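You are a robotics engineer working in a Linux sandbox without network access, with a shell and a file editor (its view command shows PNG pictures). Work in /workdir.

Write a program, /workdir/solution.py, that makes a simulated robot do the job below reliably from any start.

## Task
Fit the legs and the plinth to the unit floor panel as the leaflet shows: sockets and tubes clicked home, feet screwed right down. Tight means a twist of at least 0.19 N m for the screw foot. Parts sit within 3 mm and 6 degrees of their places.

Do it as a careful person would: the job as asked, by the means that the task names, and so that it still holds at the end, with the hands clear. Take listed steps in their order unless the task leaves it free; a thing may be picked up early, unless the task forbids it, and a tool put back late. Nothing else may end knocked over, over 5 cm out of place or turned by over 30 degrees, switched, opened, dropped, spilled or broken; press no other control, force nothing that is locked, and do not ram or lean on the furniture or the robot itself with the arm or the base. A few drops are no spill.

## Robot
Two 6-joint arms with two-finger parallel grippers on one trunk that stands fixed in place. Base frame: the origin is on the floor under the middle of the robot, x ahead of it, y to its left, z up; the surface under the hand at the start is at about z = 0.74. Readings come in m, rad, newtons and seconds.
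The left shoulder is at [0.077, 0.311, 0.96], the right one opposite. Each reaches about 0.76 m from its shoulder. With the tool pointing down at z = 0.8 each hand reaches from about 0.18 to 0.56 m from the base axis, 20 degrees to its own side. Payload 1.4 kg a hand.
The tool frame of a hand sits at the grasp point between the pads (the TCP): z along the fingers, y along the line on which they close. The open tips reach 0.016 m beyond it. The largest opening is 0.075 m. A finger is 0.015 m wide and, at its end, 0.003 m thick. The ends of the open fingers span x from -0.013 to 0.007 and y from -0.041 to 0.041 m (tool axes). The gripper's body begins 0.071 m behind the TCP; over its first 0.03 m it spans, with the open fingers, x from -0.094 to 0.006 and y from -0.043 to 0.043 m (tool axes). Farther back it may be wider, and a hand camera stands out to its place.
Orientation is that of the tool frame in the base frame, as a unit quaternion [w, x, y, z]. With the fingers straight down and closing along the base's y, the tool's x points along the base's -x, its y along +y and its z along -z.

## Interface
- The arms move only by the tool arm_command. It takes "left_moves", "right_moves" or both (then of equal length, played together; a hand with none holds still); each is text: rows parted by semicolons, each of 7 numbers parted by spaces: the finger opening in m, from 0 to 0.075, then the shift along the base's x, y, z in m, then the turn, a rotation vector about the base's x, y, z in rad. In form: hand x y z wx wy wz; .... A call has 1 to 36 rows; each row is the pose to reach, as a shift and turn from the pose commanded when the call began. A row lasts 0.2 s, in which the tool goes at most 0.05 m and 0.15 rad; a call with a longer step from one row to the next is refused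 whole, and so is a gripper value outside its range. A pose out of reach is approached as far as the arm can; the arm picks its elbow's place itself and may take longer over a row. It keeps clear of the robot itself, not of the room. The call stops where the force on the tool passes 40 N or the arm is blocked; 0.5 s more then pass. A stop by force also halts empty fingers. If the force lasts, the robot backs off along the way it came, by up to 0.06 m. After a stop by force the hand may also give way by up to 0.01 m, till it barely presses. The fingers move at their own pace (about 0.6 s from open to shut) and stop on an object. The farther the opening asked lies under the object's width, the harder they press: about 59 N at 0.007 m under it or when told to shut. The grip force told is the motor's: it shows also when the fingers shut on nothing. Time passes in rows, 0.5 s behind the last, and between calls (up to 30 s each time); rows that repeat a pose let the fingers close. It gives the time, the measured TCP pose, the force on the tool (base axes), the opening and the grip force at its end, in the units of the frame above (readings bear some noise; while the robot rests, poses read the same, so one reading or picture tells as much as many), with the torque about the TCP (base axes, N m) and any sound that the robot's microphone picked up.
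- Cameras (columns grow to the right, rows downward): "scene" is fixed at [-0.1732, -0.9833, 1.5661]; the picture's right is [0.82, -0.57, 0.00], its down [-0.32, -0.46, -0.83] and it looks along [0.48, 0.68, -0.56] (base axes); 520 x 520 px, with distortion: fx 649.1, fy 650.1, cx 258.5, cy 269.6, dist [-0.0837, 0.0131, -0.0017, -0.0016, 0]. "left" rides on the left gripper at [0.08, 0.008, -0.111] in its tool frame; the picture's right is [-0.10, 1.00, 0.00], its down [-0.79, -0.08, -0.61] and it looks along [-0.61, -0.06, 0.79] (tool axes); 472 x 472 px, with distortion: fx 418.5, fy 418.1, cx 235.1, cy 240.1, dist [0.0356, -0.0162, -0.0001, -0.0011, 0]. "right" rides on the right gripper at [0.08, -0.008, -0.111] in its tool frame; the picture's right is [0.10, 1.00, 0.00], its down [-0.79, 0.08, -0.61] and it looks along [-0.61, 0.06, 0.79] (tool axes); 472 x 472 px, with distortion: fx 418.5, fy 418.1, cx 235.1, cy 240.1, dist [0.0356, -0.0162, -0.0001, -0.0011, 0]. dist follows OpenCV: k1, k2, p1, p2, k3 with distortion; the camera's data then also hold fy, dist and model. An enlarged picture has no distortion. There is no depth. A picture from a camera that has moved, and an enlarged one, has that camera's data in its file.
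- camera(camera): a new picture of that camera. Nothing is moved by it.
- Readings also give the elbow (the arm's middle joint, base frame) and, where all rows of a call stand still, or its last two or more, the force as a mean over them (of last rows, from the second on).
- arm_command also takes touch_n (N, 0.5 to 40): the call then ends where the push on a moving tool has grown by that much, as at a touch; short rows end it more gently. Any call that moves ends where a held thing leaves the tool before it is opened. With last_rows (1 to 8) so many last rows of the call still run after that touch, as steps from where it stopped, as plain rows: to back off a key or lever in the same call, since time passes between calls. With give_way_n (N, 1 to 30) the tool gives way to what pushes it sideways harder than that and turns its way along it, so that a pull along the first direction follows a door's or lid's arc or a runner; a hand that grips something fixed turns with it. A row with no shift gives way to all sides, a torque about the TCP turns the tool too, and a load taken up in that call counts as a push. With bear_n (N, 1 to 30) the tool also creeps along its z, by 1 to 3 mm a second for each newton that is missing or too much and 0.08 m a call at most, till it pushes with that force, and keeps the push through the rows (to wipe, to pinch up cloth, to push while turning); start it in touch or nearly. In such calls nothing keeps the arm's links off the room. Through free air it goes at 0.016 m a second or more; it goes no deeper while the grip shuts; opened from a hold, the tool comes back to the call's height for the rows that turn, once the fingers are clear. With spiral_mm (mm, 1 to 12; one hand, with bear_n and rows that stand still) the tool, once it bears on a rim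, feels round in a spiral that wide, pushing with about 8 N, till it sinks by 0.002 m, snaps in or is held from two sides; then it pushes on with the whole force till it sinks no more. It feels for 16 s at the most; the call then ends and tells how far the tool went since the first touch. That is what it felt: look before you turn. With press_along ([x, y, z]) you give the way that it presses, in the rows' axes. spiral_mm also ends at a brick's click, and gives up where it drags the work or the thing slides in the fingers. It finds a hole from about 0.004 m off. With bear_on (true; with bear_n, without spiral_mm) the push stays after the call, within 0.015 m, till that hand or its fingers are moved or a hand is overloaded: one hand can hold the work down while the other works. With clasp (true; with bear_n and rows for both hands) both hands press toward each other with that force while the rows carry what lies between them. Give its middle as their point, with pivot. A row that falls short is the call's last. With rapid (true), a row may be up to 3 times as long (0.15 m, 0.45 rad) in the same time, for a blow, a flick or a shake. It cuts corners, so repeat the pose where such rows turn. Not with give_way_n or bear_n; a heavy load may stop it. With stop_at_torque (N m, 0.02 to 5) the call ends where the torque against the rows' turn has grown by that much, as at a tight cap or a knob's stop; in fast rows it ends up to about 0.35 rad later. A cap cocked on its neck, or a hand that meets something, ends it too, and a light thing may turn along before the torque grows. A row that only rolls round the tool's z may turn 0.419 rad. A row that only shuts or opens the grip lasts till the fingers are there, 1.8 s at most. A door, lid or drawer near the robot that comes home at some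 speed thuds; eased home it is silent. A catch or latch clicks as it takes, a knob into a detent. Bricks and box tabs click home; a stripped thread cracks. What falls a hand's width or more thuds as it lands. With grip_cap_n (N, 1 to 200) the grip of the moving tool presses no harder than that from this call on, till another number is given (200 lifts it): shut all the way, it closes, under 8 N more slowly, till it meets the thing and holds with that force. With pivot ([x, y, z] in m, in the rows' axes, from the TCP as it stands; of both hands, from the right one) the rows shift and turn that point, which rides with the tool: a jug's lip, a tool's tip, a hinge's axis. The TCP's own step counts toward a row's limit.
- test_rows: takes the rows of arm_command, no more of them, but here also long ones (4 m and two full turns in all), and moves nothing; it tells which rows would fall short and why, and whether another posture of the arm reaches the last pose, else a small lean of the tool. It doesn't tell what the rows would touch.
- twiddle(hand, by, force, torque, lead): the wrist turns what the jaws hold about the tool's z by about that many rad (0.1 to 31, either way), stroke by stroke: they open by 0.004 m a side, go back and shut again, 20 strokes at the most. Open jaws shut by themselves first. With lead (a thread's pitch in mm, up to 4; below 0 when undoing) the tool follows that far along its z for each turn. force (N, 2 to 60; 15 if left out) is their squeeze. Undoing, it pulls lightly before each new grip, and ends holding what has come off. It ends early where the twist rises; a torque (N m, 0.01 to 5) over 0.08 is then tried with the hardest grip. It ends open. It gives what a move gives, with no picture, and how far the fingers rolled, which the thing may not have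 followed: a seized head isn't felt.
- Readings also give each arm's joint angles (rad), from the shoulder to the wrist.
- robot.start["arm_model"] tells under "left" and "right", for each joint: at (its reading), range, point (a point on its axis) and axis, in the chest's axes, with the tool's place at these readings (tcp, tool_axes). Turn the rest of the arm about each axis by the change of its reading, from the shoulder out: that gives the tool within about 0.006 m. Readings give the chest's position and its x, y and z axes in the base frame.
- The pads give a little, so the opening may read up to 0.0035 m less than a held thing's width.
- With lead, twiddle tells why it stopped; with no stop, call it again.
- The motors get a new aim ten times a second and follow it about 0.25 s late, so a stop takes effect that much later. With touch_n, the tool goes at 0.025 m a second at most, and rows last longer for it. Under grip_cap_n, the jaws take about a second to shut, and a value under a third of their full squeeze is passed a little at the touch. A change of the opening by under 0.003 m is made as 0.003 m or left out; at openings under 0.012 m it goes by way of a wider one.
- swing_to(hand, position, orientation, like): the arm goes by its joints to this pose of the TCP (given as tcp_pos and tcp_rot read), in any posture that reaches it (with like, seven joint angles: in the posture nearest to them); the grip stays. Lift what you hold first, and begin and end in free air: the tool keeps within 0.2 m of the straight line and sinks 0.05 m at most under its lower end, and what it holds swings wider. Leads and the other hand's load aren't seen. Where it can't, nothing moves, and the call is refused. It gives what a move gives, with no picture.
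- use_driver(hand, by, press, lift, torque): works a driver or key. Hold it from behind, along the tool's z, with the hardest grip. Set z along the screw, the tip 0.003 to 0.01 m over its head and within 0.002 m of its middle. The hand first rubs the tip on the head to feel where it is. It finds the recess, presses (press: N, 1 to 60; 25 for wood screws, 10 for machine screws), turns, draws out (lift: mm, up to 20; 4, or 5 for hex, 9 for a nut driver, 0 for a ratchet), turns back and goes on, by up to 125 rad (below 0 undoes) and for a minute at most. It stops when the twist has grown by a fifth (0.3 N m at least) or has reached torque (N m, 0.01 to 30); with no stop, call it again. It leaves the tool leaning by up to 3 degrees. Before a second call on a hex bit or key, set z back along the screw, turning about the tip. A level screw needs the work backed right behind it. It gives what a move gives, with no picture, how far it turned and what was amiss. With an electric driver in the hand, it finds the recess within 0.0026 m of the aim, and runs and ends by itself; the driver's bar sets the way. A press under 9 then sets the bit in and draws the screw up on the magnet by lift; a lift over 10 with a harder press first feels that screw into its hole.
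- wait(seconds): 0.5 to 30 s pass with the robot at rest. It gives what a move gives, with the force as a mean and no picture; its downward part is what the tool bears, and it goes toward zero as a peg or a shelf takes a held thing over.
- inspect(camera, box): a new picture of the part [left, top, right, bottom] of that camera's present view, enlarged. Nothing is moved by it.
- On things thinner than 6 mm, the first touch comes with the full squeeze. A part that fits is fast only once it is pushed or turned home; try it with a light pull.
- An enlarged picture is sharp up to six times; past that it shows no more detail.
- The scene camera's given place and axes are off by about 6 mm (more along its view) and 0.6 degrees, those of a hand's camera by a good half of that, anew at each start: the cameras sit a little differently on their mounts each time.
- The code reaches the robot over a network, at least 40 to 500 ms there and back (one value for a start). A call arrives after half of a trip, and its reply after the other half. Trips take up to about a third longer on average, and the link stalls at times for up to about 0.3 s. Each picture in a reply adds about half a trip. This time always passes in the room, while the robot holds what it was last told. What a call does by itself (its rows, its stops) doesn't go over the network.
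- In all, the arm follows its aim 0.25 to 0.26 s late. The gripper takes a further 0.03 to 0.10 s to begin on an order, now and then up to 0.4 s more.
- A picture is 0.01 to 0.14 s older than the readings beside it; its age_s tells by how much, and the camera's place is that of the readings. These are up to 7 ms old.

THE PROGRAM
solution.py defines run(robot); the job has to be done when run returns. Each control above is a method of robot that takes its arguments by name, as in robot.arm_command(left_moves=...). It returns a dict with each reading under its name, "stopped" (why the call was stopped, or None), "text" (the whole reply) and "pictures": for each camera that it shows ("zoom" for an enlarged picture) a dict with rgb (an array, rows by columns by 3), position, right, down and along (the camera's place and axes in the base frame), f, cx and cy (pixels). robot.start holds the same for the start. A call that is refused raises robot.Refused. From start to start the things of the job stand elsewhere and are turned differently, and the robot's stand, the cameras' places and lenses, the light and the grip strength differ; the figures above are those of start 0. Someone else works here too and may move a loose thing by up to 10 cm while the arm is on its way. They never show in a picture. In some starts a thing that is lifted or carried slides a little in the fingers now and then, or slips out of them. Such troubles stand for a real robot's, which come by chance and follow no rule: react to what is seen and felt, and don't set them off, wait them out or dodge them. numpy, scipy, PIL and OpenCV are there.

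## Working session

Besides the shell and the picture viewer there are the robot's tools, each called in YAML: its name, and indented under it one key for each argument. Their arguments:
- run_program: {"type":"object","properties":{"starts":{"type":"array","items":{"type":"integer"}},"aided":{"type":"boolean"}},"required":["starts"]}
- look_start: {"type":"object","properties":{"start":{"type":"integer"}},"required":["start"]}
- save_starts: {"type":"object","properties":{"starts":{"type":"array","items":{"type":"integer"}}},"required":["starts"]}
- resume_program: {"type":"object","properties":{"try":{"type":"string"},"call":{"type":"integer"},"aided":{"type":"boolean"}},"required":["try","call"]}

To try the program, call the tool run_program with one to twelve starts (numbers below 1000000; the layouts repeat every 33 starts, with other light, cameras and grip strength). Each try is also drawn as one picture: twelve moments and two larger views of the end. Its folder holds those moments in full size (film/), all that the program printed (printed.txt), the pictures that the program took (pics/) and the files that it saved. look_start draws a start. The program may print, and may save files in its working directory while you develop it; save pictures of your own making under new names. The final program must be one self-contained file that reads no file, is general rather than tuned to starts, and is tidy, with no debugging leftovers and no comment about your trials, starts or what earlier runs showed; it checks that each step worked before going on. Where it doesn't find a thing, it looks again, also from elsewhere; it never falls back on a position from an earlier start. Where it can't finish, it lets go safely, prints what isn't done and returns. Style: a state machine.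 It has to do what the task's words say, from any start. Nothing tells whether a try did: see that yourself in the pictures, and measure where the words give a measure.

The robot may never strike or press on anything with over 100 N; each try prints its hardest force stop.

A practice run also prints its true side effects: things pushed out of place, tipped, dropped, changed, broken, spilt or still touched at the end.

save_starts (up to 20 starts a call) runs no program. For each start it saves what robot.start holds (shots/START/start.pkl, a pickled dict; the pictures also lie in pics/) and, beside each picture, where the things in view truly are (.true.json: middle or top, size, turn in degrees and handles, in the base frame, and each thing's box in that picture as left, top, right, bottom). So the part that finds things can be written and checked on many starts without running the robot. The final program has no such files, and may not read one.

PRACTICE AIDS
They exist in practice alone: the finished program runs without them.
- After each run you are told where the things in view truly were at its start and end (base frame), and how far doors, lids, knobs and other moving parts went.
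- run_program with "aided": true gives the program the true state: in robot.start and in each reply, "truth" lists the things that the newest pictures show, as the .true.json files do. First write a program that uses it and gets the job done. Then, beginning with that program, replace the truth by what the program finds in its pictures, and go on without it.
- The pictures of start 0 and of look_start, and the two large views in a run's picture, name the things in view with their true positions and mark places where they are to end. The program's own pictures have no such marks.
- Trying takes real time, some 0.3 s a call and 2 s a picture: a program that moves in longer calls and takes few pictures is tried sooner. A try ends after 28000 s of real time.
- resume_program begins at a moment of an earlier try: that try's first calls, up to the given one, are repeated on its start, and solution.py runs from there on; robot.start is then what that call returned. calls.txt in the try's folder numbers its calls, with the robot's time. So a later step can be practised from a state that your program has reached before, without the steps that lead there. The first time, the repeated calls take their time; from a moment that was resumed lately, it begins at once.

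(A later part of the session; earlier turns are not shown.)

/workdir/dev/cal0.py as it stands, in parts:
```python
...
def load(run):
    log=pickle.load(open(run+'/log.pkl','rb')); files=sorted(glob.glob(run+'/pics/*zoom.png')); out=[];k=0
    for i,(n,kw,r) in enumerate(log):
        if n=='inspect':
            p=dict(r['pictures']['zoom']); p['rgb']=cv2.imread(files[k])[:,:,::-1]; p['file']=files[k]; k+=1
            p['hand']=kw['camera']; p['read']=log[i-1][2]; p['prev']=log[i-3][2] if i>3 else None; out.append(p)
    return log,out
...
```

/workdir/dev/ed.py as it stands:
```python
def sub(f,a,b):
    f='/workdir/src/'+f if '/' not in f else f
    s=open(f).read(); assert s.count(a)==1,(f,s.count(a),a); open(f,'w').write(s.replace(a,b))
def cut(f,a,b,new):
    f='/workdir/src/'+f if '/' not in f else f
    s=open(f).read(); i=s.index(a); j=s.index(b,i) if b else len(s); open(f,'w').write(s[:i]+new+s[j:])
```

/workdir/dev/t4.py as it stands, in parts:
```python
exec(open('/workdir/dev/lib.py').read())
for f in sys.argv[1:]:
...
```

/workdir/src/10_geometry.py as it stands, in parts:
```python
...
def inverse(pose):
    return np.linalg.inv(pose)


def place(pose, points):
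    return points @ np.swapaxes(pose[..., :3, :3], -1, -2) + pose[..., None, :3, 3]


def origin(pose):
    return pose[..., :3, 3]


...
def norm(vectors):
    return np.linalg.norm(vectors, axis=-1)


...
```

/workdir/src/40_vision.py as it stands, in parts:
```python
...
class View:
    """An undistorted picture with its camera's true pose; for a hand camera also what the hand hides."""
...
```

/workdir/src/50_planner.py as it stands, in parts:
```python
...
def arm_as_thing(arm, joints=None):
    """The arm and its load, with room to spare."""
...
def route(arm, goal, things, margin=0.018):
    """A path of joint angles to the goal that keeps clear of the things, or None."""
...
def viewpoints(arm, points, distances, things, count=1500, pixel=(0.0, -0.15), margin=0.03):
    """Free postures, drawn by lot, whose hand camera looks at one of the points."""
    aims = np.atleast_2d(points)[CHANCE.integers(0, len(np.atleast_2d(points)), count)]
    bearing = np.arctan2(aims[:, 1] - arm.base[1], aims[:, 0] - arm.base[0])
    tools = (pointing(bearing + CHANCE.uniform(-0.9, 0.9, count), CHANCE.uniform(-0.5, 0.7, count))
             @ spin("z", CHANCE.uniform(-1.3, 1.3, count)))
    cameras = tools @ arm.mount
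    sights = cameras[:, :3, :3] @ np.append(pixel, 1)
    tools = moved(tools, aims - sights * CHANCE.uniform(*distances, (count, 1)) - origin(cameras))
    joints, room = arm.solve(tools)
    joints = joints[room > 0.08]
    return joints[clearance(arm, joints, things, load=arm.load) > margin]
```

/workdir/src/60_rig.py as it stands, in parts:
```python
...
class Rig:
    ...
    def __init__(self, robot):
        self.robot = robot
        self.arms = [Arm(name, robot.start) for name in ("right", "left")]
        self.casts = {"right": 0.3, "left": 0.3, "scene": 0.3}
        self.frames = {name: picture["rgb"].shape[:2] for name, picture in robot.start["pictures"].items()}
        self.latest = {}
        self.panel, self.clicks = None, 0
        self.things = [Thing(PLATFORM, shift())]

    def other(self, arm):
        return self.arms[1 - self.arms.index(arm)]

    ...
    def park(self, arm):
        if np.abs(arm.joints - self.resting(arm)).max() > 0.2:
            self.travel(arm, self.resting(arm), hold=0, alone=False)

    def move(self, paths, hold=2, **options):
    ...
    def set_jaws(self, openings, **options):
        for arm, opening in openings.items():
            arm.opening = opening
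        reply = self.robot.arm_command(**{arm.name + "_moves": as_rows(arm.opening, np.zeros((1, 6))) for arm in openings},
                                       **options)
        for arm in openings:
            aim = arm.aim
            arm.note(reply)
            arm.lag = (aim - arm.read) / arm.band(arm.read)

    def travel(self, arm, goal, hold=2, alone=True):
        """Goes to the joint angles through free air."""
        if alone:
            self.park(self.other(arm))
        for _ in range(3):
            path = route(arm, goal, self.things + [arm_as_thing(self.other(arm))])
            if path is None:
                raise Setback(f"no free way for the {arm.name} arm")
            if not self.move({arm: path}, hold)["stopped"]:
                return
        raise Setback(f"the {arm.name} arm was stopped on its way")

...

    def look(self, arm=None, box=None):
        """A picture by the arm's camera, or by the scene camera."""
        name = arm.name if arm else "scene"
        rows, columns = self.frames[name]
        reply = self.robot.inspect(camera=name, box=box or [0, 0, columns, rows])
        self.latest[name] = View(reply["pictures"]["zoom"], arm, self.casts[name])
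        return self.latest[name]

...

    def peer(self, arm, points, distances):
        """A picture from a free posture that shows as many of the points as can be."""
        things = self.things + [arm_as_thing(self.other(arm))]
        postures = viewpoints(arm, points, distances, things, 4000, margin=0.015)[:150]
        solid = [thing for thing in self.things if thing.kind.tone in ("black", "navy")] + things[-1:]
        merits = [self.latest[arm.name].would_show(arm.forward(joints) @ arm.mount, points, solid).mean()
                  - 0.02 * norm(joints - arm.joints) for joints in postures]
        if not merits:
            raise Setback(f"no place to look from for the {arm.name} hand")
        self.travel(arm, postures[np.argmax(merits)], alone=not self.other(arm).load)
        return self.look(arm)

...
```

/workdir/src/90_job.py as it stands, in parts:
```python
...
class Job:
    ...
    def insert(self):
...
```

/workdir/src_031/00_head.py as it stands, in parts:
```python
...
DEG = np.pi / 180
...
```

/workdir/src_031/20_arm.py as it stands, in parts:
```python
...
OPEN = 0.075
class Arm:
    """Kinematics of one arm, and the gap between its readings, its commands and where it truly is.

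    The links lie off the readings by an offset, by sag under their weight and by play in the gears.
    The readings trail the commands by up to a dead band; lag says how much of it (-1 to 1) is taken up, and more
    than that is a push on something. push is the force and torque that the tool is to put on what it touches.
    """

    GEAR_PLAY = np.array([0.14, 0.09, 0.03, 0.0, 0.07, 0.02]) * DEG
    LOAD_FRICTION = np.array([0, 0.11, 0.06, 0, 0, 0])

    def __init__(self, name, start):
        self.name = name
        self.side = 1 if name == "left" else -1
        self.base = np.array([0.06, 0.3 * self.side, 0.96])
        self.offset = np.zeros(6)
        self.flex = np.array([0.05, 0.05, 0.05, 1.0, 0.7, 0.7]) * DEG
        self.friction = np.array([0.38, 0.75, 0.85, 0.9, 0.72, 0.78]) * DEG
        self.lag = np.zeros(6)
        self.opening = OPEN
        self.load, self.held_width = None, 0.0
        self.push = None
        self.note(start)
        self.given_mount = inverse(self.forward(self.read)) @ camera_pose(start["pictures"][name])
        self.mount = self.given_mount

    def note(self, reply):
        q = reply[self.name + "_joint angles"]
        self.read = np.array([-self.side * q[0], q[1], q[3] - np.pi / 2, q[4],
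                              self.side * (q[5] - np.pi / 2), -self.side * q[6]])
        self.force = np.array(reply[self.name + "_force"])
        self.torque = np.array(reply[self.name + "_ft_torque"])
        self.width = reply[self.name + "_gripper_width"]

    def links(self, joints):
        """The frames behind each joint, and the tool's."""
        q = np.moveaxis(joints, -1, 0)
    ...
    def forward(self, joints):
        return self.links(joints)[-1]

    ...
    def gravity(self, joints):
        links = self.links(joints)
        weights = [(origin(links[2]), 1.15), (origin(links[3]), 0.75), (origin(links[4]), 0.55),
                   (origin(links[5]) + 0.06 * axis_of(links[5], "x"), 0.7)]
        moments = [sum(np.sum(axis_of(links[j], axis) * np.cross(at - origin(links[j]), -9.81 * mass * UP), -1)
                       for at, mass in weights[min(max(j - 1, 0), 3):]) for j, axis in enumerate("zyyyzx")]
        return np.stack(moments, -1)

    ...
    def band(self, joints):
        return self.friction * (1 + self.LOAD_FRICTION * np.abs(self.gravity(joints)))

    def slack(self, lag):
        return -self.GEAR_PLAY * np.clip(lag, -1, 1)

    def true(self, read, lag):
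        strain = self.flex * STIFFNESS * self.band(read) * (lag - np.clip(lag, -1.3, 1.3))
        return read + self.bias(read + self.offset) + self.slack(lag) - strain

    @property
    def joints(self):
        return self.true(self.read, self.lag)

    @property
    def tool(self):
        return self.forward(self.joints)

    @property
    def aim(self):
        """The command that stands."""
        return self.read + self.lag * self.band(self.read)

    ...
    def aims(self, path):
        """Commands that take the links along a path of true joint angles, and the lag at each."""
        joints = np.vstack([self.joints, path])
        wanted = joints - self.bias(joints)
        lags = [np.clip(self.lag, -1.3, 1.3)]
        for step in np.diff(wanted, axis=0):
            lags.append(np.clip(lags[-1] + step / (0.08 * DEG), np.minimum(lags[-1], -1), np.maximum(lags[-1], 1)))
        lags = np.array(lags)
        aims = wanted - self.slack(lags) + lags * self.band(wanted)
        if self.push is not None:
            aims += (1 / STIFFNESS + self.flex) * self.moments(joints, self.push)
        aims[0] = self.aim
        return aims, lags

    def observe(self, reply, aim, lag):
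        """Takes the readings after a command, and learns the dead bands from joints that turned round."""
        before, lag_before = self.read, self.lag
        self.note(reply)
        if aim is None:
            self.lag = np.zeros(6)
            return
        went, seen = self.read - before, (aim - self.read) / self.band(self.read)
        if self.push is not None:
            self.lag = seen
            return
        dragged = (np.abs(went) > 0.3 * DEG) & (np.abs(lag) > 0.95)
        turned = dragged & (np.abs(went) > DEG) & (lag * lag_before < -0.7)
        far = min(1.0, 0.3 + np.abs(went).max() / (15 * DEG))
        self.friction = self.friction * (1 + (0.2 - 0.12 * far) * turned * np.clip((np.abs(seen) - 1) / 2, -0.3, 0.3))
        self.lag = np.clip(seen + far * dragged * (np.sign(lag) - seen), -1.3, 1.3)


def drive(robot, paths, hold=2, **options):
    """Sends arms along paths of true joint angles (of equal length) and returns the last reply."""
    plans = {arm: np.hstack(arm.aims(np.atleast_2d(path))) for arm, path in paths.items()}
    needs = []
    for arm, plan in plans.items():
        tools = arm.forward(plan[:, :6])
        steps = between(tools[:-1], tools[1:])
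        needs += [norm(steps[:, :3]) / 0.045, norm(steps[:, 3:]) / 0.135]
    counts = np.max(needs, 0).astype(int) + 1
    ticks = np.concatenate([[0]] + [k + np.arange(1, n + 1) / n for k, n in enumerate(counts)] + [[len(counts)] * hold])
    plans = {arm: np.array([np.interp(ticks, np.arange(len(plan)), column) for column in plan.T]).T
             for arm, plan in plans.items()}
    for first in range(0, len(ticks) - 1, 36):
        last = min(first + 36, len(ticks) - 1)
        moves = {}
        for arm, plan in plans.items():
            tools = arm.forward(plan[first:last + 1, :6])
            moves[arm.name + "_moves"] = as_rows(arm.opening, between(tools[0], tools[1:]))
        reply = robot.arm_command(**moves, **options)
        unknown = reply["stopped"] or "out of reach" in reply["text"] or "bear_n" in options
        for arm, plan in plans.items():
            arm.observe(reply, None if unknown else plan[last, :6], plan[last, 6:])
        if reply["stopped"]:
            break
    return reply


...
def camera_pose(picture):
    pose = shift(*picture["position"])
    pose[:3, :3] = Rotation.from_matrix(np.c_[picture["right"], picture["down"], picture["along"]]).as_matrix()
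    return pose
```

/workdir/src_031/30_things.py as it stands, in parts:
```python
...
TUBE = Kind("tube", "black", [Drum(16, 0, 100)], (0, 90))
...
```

```bash
cd /workdir; cat > /tmp/k.py <<'E'
import pickle,numpy as np
from scipy.optimize import least_squares
np.set_printoptions(precision=2,suppress=True,linewidth=170)
D=pickle.load(open('/tmp/D.pkl','rb'))
A=lambda k:np.array([d[k] for d in D])
e,went,last,run,g,hold,stops,stop,z,F,n,q,w=[A(k) for k in 'e went last run g hold stops stop z F n q w'.split()]
grp=np.array([f"{d['s']}{d['arm'][0]}" for d in D]); G=list(dict.fromkeys(grp)); gi=np.array([G.index(x) for x in grp])
B=np.array([.4,1.3,1,.9,.75,.75])
big=np.abs(went).max(1)>12
ok=(stops==0)&~stop&(hold>=2)&(n<560)
after=np.r_[False,big[:-1]&ok[:-1]&(gi[1:]==gi[:-1])]&~big&ok
free=ok&(big|after)
for j in range(6):
    dr=(np.abs(run[:,j])>2.3*B[j])
    m=free&dr&((np.abs(last[:,j])<2)|(j>0)); s=np.sign(last[:,j]); t=g[:,j]
    def model(p): return s*(p[0]+p[1]*np.abs(t))*(1+p[5:][gi])+p[2]*t+p[3]+p[4]*s*np.minimum(np.abs(last[:,j]),4)
    r=least_squares(lambda p:np.r_[(model(p)-e[:,j])[m],p[5:]*1.0,p[:5]*.01],np.r_[B[j],np.zeros(4+len(G))],loss='soft_l1',f_scale=.3); p=r.x
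    res=e[:,j]-model(p); sd=lambda v:1.48*np.median(np.abs(v))
    print('J',j+1,m.sum(),'a,b,c,d,v',p[:5].round(3),'scale sd',p[5:].std().round(2),'tau',np.percentile(t[m],[10,90]),'sd big %.2f small %.2f'%(sd(res[m&big]),sd(res[m&after])))
    i=np.flatnonzero(after&dr&np.r_[False,dr[:-1]])
    for nm,mm in (('same',s[i]==s[i-1]),('rev',s[i]!=s[i-1])):
        k=i[mm]
        if len(k)>8: print('    ',nm,len(k),[ (gn,round(sd(res[k]-gn*res[k-1]),2)) for gn in (-.5,0,.3,.6,1)])
E
python3 /tmp/k.py 2>&1 | sed 's/np.float64//g'
```

```text
J 1 426 a,b,c,d,v [ 0.39  0.   -0.   -0.04 -0.03] scale sd 0.17 tau [0. 0.] sd big 0.18 small 0.16
     rev 78 [(-0.5, (0.22)), (0, (0.15)), (0.3, (0.23)), (0.6, (0.4)), (1, (0.64))]
J 2 1182 a,b,c,d,v [ 0.24  0.13 -0.03 -0.01 -0.01] scale sd 0.06 tau [ 4.6  11.83] sd big 0.31 small 0.30
     same 46 [(-0.5, (0.41)), (0, (0.28)), (0.3, (0.27)), (0.6, (0.29)), (1, (0.38))]
     rev 60 [(-0.5, (0.42)), (0, (0.3)), (0.3, (0.26)), (0.6, (0.28)), (1, (0.32))]
J 3 1235 a,b,c,d,v [ 0.55  0.07 -0.03 -0.07  0.04] scale sd 0.08 tau [4.37 5.51] sd big 0.43 small 0.45
     same 41 [(-0.5, (0.55)), (0, (0.41)), (0.3, (0.35)), (0.6, (0.34)), (1, (0.51))]
     rev 97 [(-0.5, (0.61)), (0, (0.46)), (0.3, (0.46)), (0.6, (0.38)), (1, (0.44))]
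J 4 1247 a,b,c,d,v [0.6  0.4  0.06 0.02 0.07] scale sd 0.1 tau [-0.04  0.66] sd big 0.37 small 0.52
     same 83 [(-0.5, (0.51)), (0, (0.47)), (0.3, (0.43)), (0.6, (0.42)), (1, (0.41))]
     rev 57 [(-0.5, (0.63)), (0, (0.63)), (0.3, (0.47)), (0.6, (0.4)), (1, (0.34))]
J 5 867 a,b,c,d,v [ 0.64  1.06 -0.79  0.02  0.05] scale sd 0.12 tau [-0.17  0.14] sd big 0.19 small 0.17
     rev 27 [(-0.5, (0.26)), (0, (0.15)), (0.3, (0.14)), (0.6, (0.16)), (1, (0.23))]
J 6 972 a,b,c,d,v [ 0.69 -0.   -0.    0.01  0.05] scale sd 0.13 tau [-0.  0.] sd big 0.21 small 0.23
     rev 39 [(-0.5, (0.22)), (0, (0.2)), (0.3, (0.17)), (0.6, (0.21)), (1, (0.22))]
```

```bash
cd /workdir; grep -n "def freedom" -A14 src/45_finding.py; grep -n "best_fit\|\.lag\|\.aim\b\|\.look(" src/*.py | grep -v "^src/20_arm\|^src/72" | cut -c1-170; sed -n 60,166p src/55_grips.py
```

```text
82:def freedom(thing, far=0.01):
83-    """How far a thing that lies still may be off its pose, for a Fit."""
84-    turns = thing.kind.tone != "black" or 0.2 < lean_of(thing.pose) < np.pi - 0.2
85-    return [far, far, far / 5, 0.015, 0.015, 0.12 * turns]
86-
87-
88-def agreement(thing, views, things, unseen=0.0):
89-    """The share of a thing's outline that lies on edges in the views, each of which may be a little off.
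90-
91-    unseen: the share that is presumed where the views show next to nothing of it.
92-    """
93-    fits = [Fit([view], thing.kind, thing.pose, [0.004, 0.004, 0.002] + [0.01] * 3, (14, 8, 4, 3),
94-                in_front(things, view, thing.middle)) for view in views]
95-    shown = sum(fit.shown for fit in fits)
96-    return (sum(fit.matched for fit in fits) + unseen * max(80 - shown, 0)) / max(shown, 80)
src/40_vision.py:19:            self.lag, self.width = arm.lag.copy(), arm.width
src/40_vision.py:20:            self.aim()
src/40_vision.py:23:        self.tool = self.arm.forward(self.arm.true(self.read, self.lag))
src/40_vision.py:203:def best_fit(view, kind, start, spread, others=(), pivot=None):
src/60_rig.py:70:            aim = arm.aim
src/60_rig.py:72:            arm.lag = (aim - arm.read) / arm.band(arm.read)
src/60_rig.py:108:            views.append(self.look(arm))
src/60_rig.py:121:        return self.look(arm)
src/65_calibration.py:42:        batches.append((np.array([view.read for view, _ in own]), np.array([view.lag for view, _ in own]),
src/65_calibration.py:79:            view.aim()
src/70_handling.py:6:    fit = best_fit(view, part.kind, part.pose, freedom(part, 0.004), others)
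src/70_handling.py:20:    view, load = rig.look(arm), arm.load
src/70_handling.py:22:    fit = max((best_fit(view, load.kind, view.tool @ hold, [0.002] * 3 + [0.02] * 3, others, origin(view.tool))
src/70_handling.py:53:    view, planned = rig.look(arm), part.pose
src/75_screwing.py:63:    view, tube = rig.look(arm), rig.fitted(TUBE, foot.seat[1])[0]
src/75_screwing.py:64:    fit = best_fit(view, FOOT, foot.pose, [0.003, 0.003, 0.0007, 0.002, 0.002, 0],
src/80_plinth.py:59:    leg = best_fit(view, LEG, base, [0.003, 0.003, leeway, 0, 0, 0], others + [clip])
src/80_plinth.py:85:    board = best_fit(view, PLINTH, start, [0.002, 0.002, 0, 0.006, 0.006, 0.006], rig.fitted(), place(start, PINS)[hole])
src/80_plinth.py:152:            view, before = rig.look(arm), plinth.pose
src/80_plinth.py:187:        view = rig.look(rig.arms[1 - hole]) if len(self.grips) > 1 else peer_at_clip(rig, hole)
src/80_plinth.py:188:        board = best_fit(view, PLINTH, start, [0.002] * 3 + [0.012] * 3, rig.fitted(), place(start, PINS)[hole])
src/80_plinth.py:197:            first, second = (self.look(hole)[1] for hole in (0, 1))
src/80_plinth.py:208:            view, board = self.look(hole)
src/80_plinth.py:232:            offsets[lead, :2] = searches[lead].aim()
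src/80_plinth.py:294:            view = rig.look(view.arm)
    tools, openings = tools[able], np.broadcast_to(openings, able.shape)[able]
    joints, room = arm.solve(np.array([tools, *way_out(tools, rise)]))
    room, balls = room.min(0), balls_of(arm, joints, openings)
    below = room_around(*balls, [thing for thing in things if thing.kind.tone == "wood"]).min(0)
    beside = room_around(*balls, [thing for thing in things if thing.kind.tone != "wood"], 0).min(0)
    cost = (fussy * (lean_of(tools @ spin("x", np.pi)) ** 2 + 3 * tools[:, 2, 1] ** 2) + 0.1 * norm(joints[0, :, 4:]) ** 2
            + 0.03 / np.maximum(room, 0.01) + 2 * np.maximum(1 - below / 0.008, 0) ** 2 + 2 * np.maximum(1 - beside / 0.011, 0) ** 2)
    costs[able] = np.where((room > 0.03 * spare) & (np.minimum(below, beside) > 0.004 * spare - 0.003), cost, np.inf)
    return costs


class Station:
    """A pose at which a part is taken or left, with the effort of each grip (arms by turns by styles).

    role: "seat", "rest", "source", or "cramped source", where the fingers open only a little wider than the part and
    may brush its neighbours. Grips with a drawback serve only to fetch a part from its source.
    """

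    def __init__(self, arms, part, things, role):
        self.pose, self.final, cramped = part.pose, role == "seat", role == "cramped source"
        rise, fussy = (SEATS[part.kind][1] + HOVER, FUSSY) if self.final else (LIFT, 1.0)
        coming, settled, widths, drawbacks = GRIPS[part.kind]
        plain = drawbacks == 0
        styles = plain | role.endswith("source")
        self.openings = widths + 0.011 if cramped else opening_for(widths)
        self.taking = np.full((len(arms),) + coming.shape[:2], np.inf)
        self.taking[..., styles] = drawbacks[styles] + [
            effort(arm, part.pose @ coming[:, styles], rise, things + [part], self.openings[styles] - 0.003 * cramped, fussy,
                   1 - 0.7 * cramped) for arm in arms]
        alike = np.argmin(norm((settled[0, :, None] - coming[0, plain]).reshape(len(widths), -1, 16)), 1)
        self.leaving = self.taking if part.kind is CLIP else self.taking.min(1, keepdims=True)[..., alike] + lean_of(part.pose)


class Move:
    """The easiest way to bring a part from one station to another in one grip."""

    def __init__(self, arms, part, start, end):
        costs = start.taking + end.leaving
        hand, turn, style = np.unravel_index(np.argmin(costs), costs.shape)
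        coming, settled, widths, _ = GRIPS[part.kind]
        self.grip, self.hold = coming[turn, style], settled[turn, style]
        self.width, self.opening = widths[style], start.openings[style]
        self.cost, self.arm, self.part, self.goal, self.final = costs.min(), arms[hand], part, end.pose, end.final


def free_spots(arms, panel, things):
    """A few places on the panel and on the table where there is room to leave a part."""
    x, y = grid(np.arange(-0.14, 0.2, 0.02), np.arange(-0.6, 0.61, 0.02))
    spots = np.c_[x + panel[0, 3], y + panel[1, 3], np.full(len(x), TABLE)]
    inward = np.min(PANEL.pieces[0].half[:2] - np.abs(place(inverse(panel), spots)[:, :2]), 1)
    spots[inward > 0.055, 2] = panel[2, 3]
    room = np.full(len(spots), 0.09)
    for thing in things:
        heights = (0.005, 0.03) if thing.kind is not PANEL else (0.012,)
        gaps = np.min([piece.distance(place(inverse(thing.pose), spots + height * UP))
                       for piece in thing.kind.pieces for height in heights], 0)
        room = np.minimum(room, np.where((thing.kind is PANEL) & (inward > 0.055), 1, gaps))
    room[norm(spots[:, None] - place(panel, HOLES)).min(1) < 0.045] = 0
    wishes = [(0.4, 0.0)] + [arm.base[:2] + (out, 0) for arm in arms for out in (0.3, 0.48)]
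    best = {int(np.argmax(np.where(room > 0.04, 4 * room - norm(spots[:, :2] - wish), -9))) for wish in wishes}
    return [spots[k] for k in sorted(best) if room[k] > 0.04]


def rests_at(kind, spots, tilts):
    """Poses in which a part may be left at the spots."""
    return [kind.resting(*spot, turn * DEG, tilt * DEG) for spot in spots for tilt in tilts
            for turn in (range(0, 360, 60) if kind is CLIP or tilt % 180 else [0])]


def plan_move(arms, parts, seat, panel, things, role):
    """The first move of the easiest way to bring one of the parts to the seat, by way of rests where need be; or None."""
    kind = parts[0].kind
    goal = Station(arms, Thing(kind, seat), things, "seat")
    starts = [Station(arms, part, [thing for thing in things if thing is not part], role) for part in parts]
    stations, onward, ways = [goal], [0.0], []
    spots = free_spots(arms, panel, things)
    for tilts, enough in (((), 0.0), ((0,), 1.8), (kind.rests[1:-1] or kind.rests[1:], 4.0)):
        if ways and ways[0][0] < goal.leaving.min() + enough:
            break
        stations += [Station(arms, Thing(kind, pose), things, "rest") for pose in rests_at(kind, spots, tilts)]
        steps = np.array([[np.min(start.taking + end.leaving) + 0.7 for end in stations] for start in stations])
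        onward = np.append(0, np.full(len(stations) - 1, np.inf))
        for _ in range(3):
            onward = np.minimum(onward, (steps + onward).min(1))
        moves = [(Move(arms, part, start, end), rest) for part, start in zip(parts, starts) for end, rest in zip(stations, onward)]
        ways = sorted(((move.cost + rest, move) for move, rest in moves if move.cost + rest < np.inf), key=lambda way: way[0])
    return ways[0][1] if ways else None


def plan_drag(arms, tubes, things):
    """The easiest way to draw a lying tube sideways with the open fingers held high, from where they can't get round it:
    the arm, and its tool poses at the start and the end; or None."""
    ways = []
    for tube, arm, sign in itertools.product(tubes, arms, (1, -1)):
        others = [thing for thing in things if thing is not tube]
        by = 0.025 * sign * np.cross(UP, axis_of(tube.pose, "z"))
        line = place(tube.pose, np.outer(np.linspace(0, 0.1, 11), UP))
        before, after = (room_around(line + share * by, 0.0, others, 0)[()] for share in (0, 1))
        if lean_of(tube.pose) > 1 and after > before + 0.008:
            tilts, turns = grid(np.arange(-20, 51, 10) * DEG, (0, np.pi))
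            along = np.arctan2(*axis_of(tube.pose, "z")[1::-1])
            starts = shift(*tube.middle + 0.017 * UP) @ pointing(along + turns, tilts) @ shift(*-PAD)
            ends = moved(starts, 1.5 * by)
            costs = sum(effort(arm, tools, LIFT, others, DRAG_OPENING, spare=0.3) for tools in (starts, ends)) - 50 * after
            ways.append((costs.min(), arm, starts[np.argmin(costs)], ends[np.argmin(costs)]))
    best = min(ways, key=lambda way: way[0], default=(np.inf,))
    return best[1:] if best[0] < np.inf else None
```

```bash
cd /workdir; cat dev/ed.py; cp -r src src_033; cat > /tmp/e.py <<'E'
import sys; sys.path.insert(0,'/workdir/dev')
from ed import *
f='src/20_arm.py'
cut(f,'    The links lie off the readings','    def note(self, reply):','''    The links lie off the readings by an offset, by sag under their weight and by play in the gears.
    aim is the command that stands. The readings trail it by a droop and by up to a dead band; lag says how much of
    that (-1 to 1) is taken up, and more is a push on something. push is the force and torque that the tool is to
    put on what it touches.
    """

    GEAR_PLAY = np.array([0.14, 0.09, 0.03, 0.0, 0.07, 0.02]) * DEG
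    FRICTION = np.array([0.38, 0.3, 0.55, 0.68, 0.72, 0.74]) * DEG
    LOAD_FRICTION = np.array([0, 0.125, 0.08, 0.45, 0.8, 0]) * DEG
    DROOP_GAIN = np.array([0.05, 0.35, 0.45, 0.5, 0.15, 0.1])

    def __init__(self, name, start):
        self.name = name
        self.side = 1 if name == "left" else -1
        self.base = np.array([0.06, 0.3 * self.side, 0.96])
        self.offset, self.droop, self.stiction = np.zeros(6), np.zeros(6), np.ones(6)
        self.flex = np.array([0.05, 0.05, 0.05, 1.0, 0.7, 0.7]) * DEG
        self.opening = OPEN
        self.load, self.held_width = None, 0.0
        self.push = None
        self.note(start)
        self.aim, self.unsure = self.read, np.full(6, 0.1)
        self.given_mount = inverse(self.forward(self.read)) @ camera_pose(start["pictures"][name])
        self.mount = self.given_mount

''')
sub(f,'return self.friction * (1 + self.LOAD_FRICTION * np.abs(self.gravity(joints)))','return self.stiction * (self.FRICTION + self.LOAD_FRICTION * np.abs(self.gravity(joints)))')
cut(f,'    @property\n    def aim(self):','    @property\n    def span','''    @property
    def lag(self):
        return (self.aim - self.read - self.droop) / self.band(self.read)

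''')
sub(f,'aims = wanted - self.slack(lags) + lags * self.band(wanted)','aims = wanted - self.slack(lags) + lags * self.band(wanted) + self.droop')
cut(f,'    def observe(self','def drive(','''    def observe(self, reply, aim, lag):
        """Takes the readings after a command, and learns from the joints that it dragged through free air.

        After a stop (no aim) the robot commands about the pose it has got to.
        """
        before = self.read
        self.note(reply)
        if aim is None:
            self.aim, self.unsure = self.read, np.full(6, 0.8)
            return
        self.aim = aim
        dragged = (np.abs(self.read - before) > 0.3 * DEG) & (np.abs(lag) > 0.95) & (self.push is None)
        miss = dragged * (self.lag - np.sign(lag))
        self.aim = aim - self.unsure * miss * self.band(self.read)
        miss = (1 - self.unsure) * np.clip(miss, -1, 1)
        self.droop = self.droop + self.DROOP_GAIN * miss * self.band(self.read)
        self.stiction = self.stiction * (1 + 0.05 * miss * np.sign(lag))
        self.unsure = np.maximum(self.unsure / (1 + dragged * self.unsure), 0.04)


''')
f='src/60_rig.py'
sub(f,'''            aim = arm.aim
            arm.note(reply)
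            arm.lag = (aim - arm.read) / arm.band(arm.read)
''','''            arm.note(reply)
''')
sub(f,'''            if not self.move({arm: path}, hold)["stopped"]:''','''            last_step = goal - np.vstack([arm.joints, path])[-2]
            if not self.move({arm: np.vstack([path[:-1], goal - np.outer((0.45, 0.15, 0), last_step)])}, hold)["stopped"]:''')
sub(f,'"""Goes to the joint angles through free air."""','"""Goes to the joint angles through free air, slowly at the end so that no joint coasts."""')
cut(f,'    def look(self','    def peer(','''    def look(self, arm, at=None, field=0.14):
        """A picture by the arm's camera; or an enlarged one that spans so wide a field at a point."""
        box = np.array([0, 0, *self.frames[arm.name][::-1]])
        if at is not None:
            whole = self.latest[arm.name]
            seen = place(inverse(arm.tool @ arm.mount), at[None])[0]
            half = np.clip(whole.focal * field / 2 / seen[2], 45, box[2] / 2)
            middle = np.clip(whole.centre + whole.focal * seen[:2] / seen[2], half, box[2:] - half)
            box = np.r_[middle - half, middle + half].round()
        picture = self.robot.inspect(camera=arm.name, box=[int(edge) for edge in box])["pictures"]["zoom"]
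        view = View(picture, arm, self.casts[arm.name])
        if at is None:
            self.latest[arm.name] = view
        else:
            view.white = whole.white
        return view

    def can_travel(self, arm, goal):
        return route(arm, goal, self.things + [arm_as_thing(self.other(arm))]) is not None

    def tour(self, arm, postures):
        """A picture from each posture to which there is a way, nearest first."""
        postures, views = list(postures), []
        while postures:
            self.park(self.other(arm))
            goal = postures.pop(int(np.argmin([norm(joints - arm.joints) for joints in postures])))
            if self.can_travel(arm, goal):
                self.travel(arm, goal)
                views.append(self.look(arm))
        return views

''')
sub(f,'''        self.casts = {"right": 0.3, "left": 0.3, "scene": 0.3}''','''        self.casts = {"right": 0.3, "left": 0.3}''')
f='src/50_planner.py'
sub(f,'''    joints = joints[room > 0.08]
''','''    apart = np.minimum(*(norm((origin(poses) - arm.base)[:, :2]) for poses in (tools, tools @ arm.mount)))
    joints = joints[(room > 0.08) & (apart > 0.13)]
''')
sub('src/45_finding.py','return [far, far, far / 5, 0.015, 0.015, 0.12 * turns]','return [far, far, far / 5 * (thing.kind is not TUBE), 0.015, 0.015, 0.12 * turns]')
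E
python3 /tmp/e.py; grep -n "scene\|look()" src/*.py; grep -n "\.white" src/*.py
```

```text
def sub(f,a,b):
    f='/workdir/src/'+f if '/' not in f else f
    s=open(f).read(); assert s.count(a)==1,(f,s.count(a),a); open(f,'w').write(s.replace(a,b))
def cut(f,a,b,new):
    f='/workdir/src/'+f if '/' not in f else f
    s=open(f).read(); i=s.index(a); j=s.index(b,i) if b else len(s); open(f,'w').write(s[:i]+new+s[j:])
src/40_vision.py:15:        self.white = np.percentile(self.rgb[::4, ::4, :2].mean(-1), 90)
src/40_vision.py:41:        return (rgb[..., 0] + rgb[..., 1]) / (2 * self.white), np.log((rgb[..., 0] + 3) / (rgb[..., 2] + 3)) - self.cast
src/60_rig.py:107:            view.white = whole.white
```

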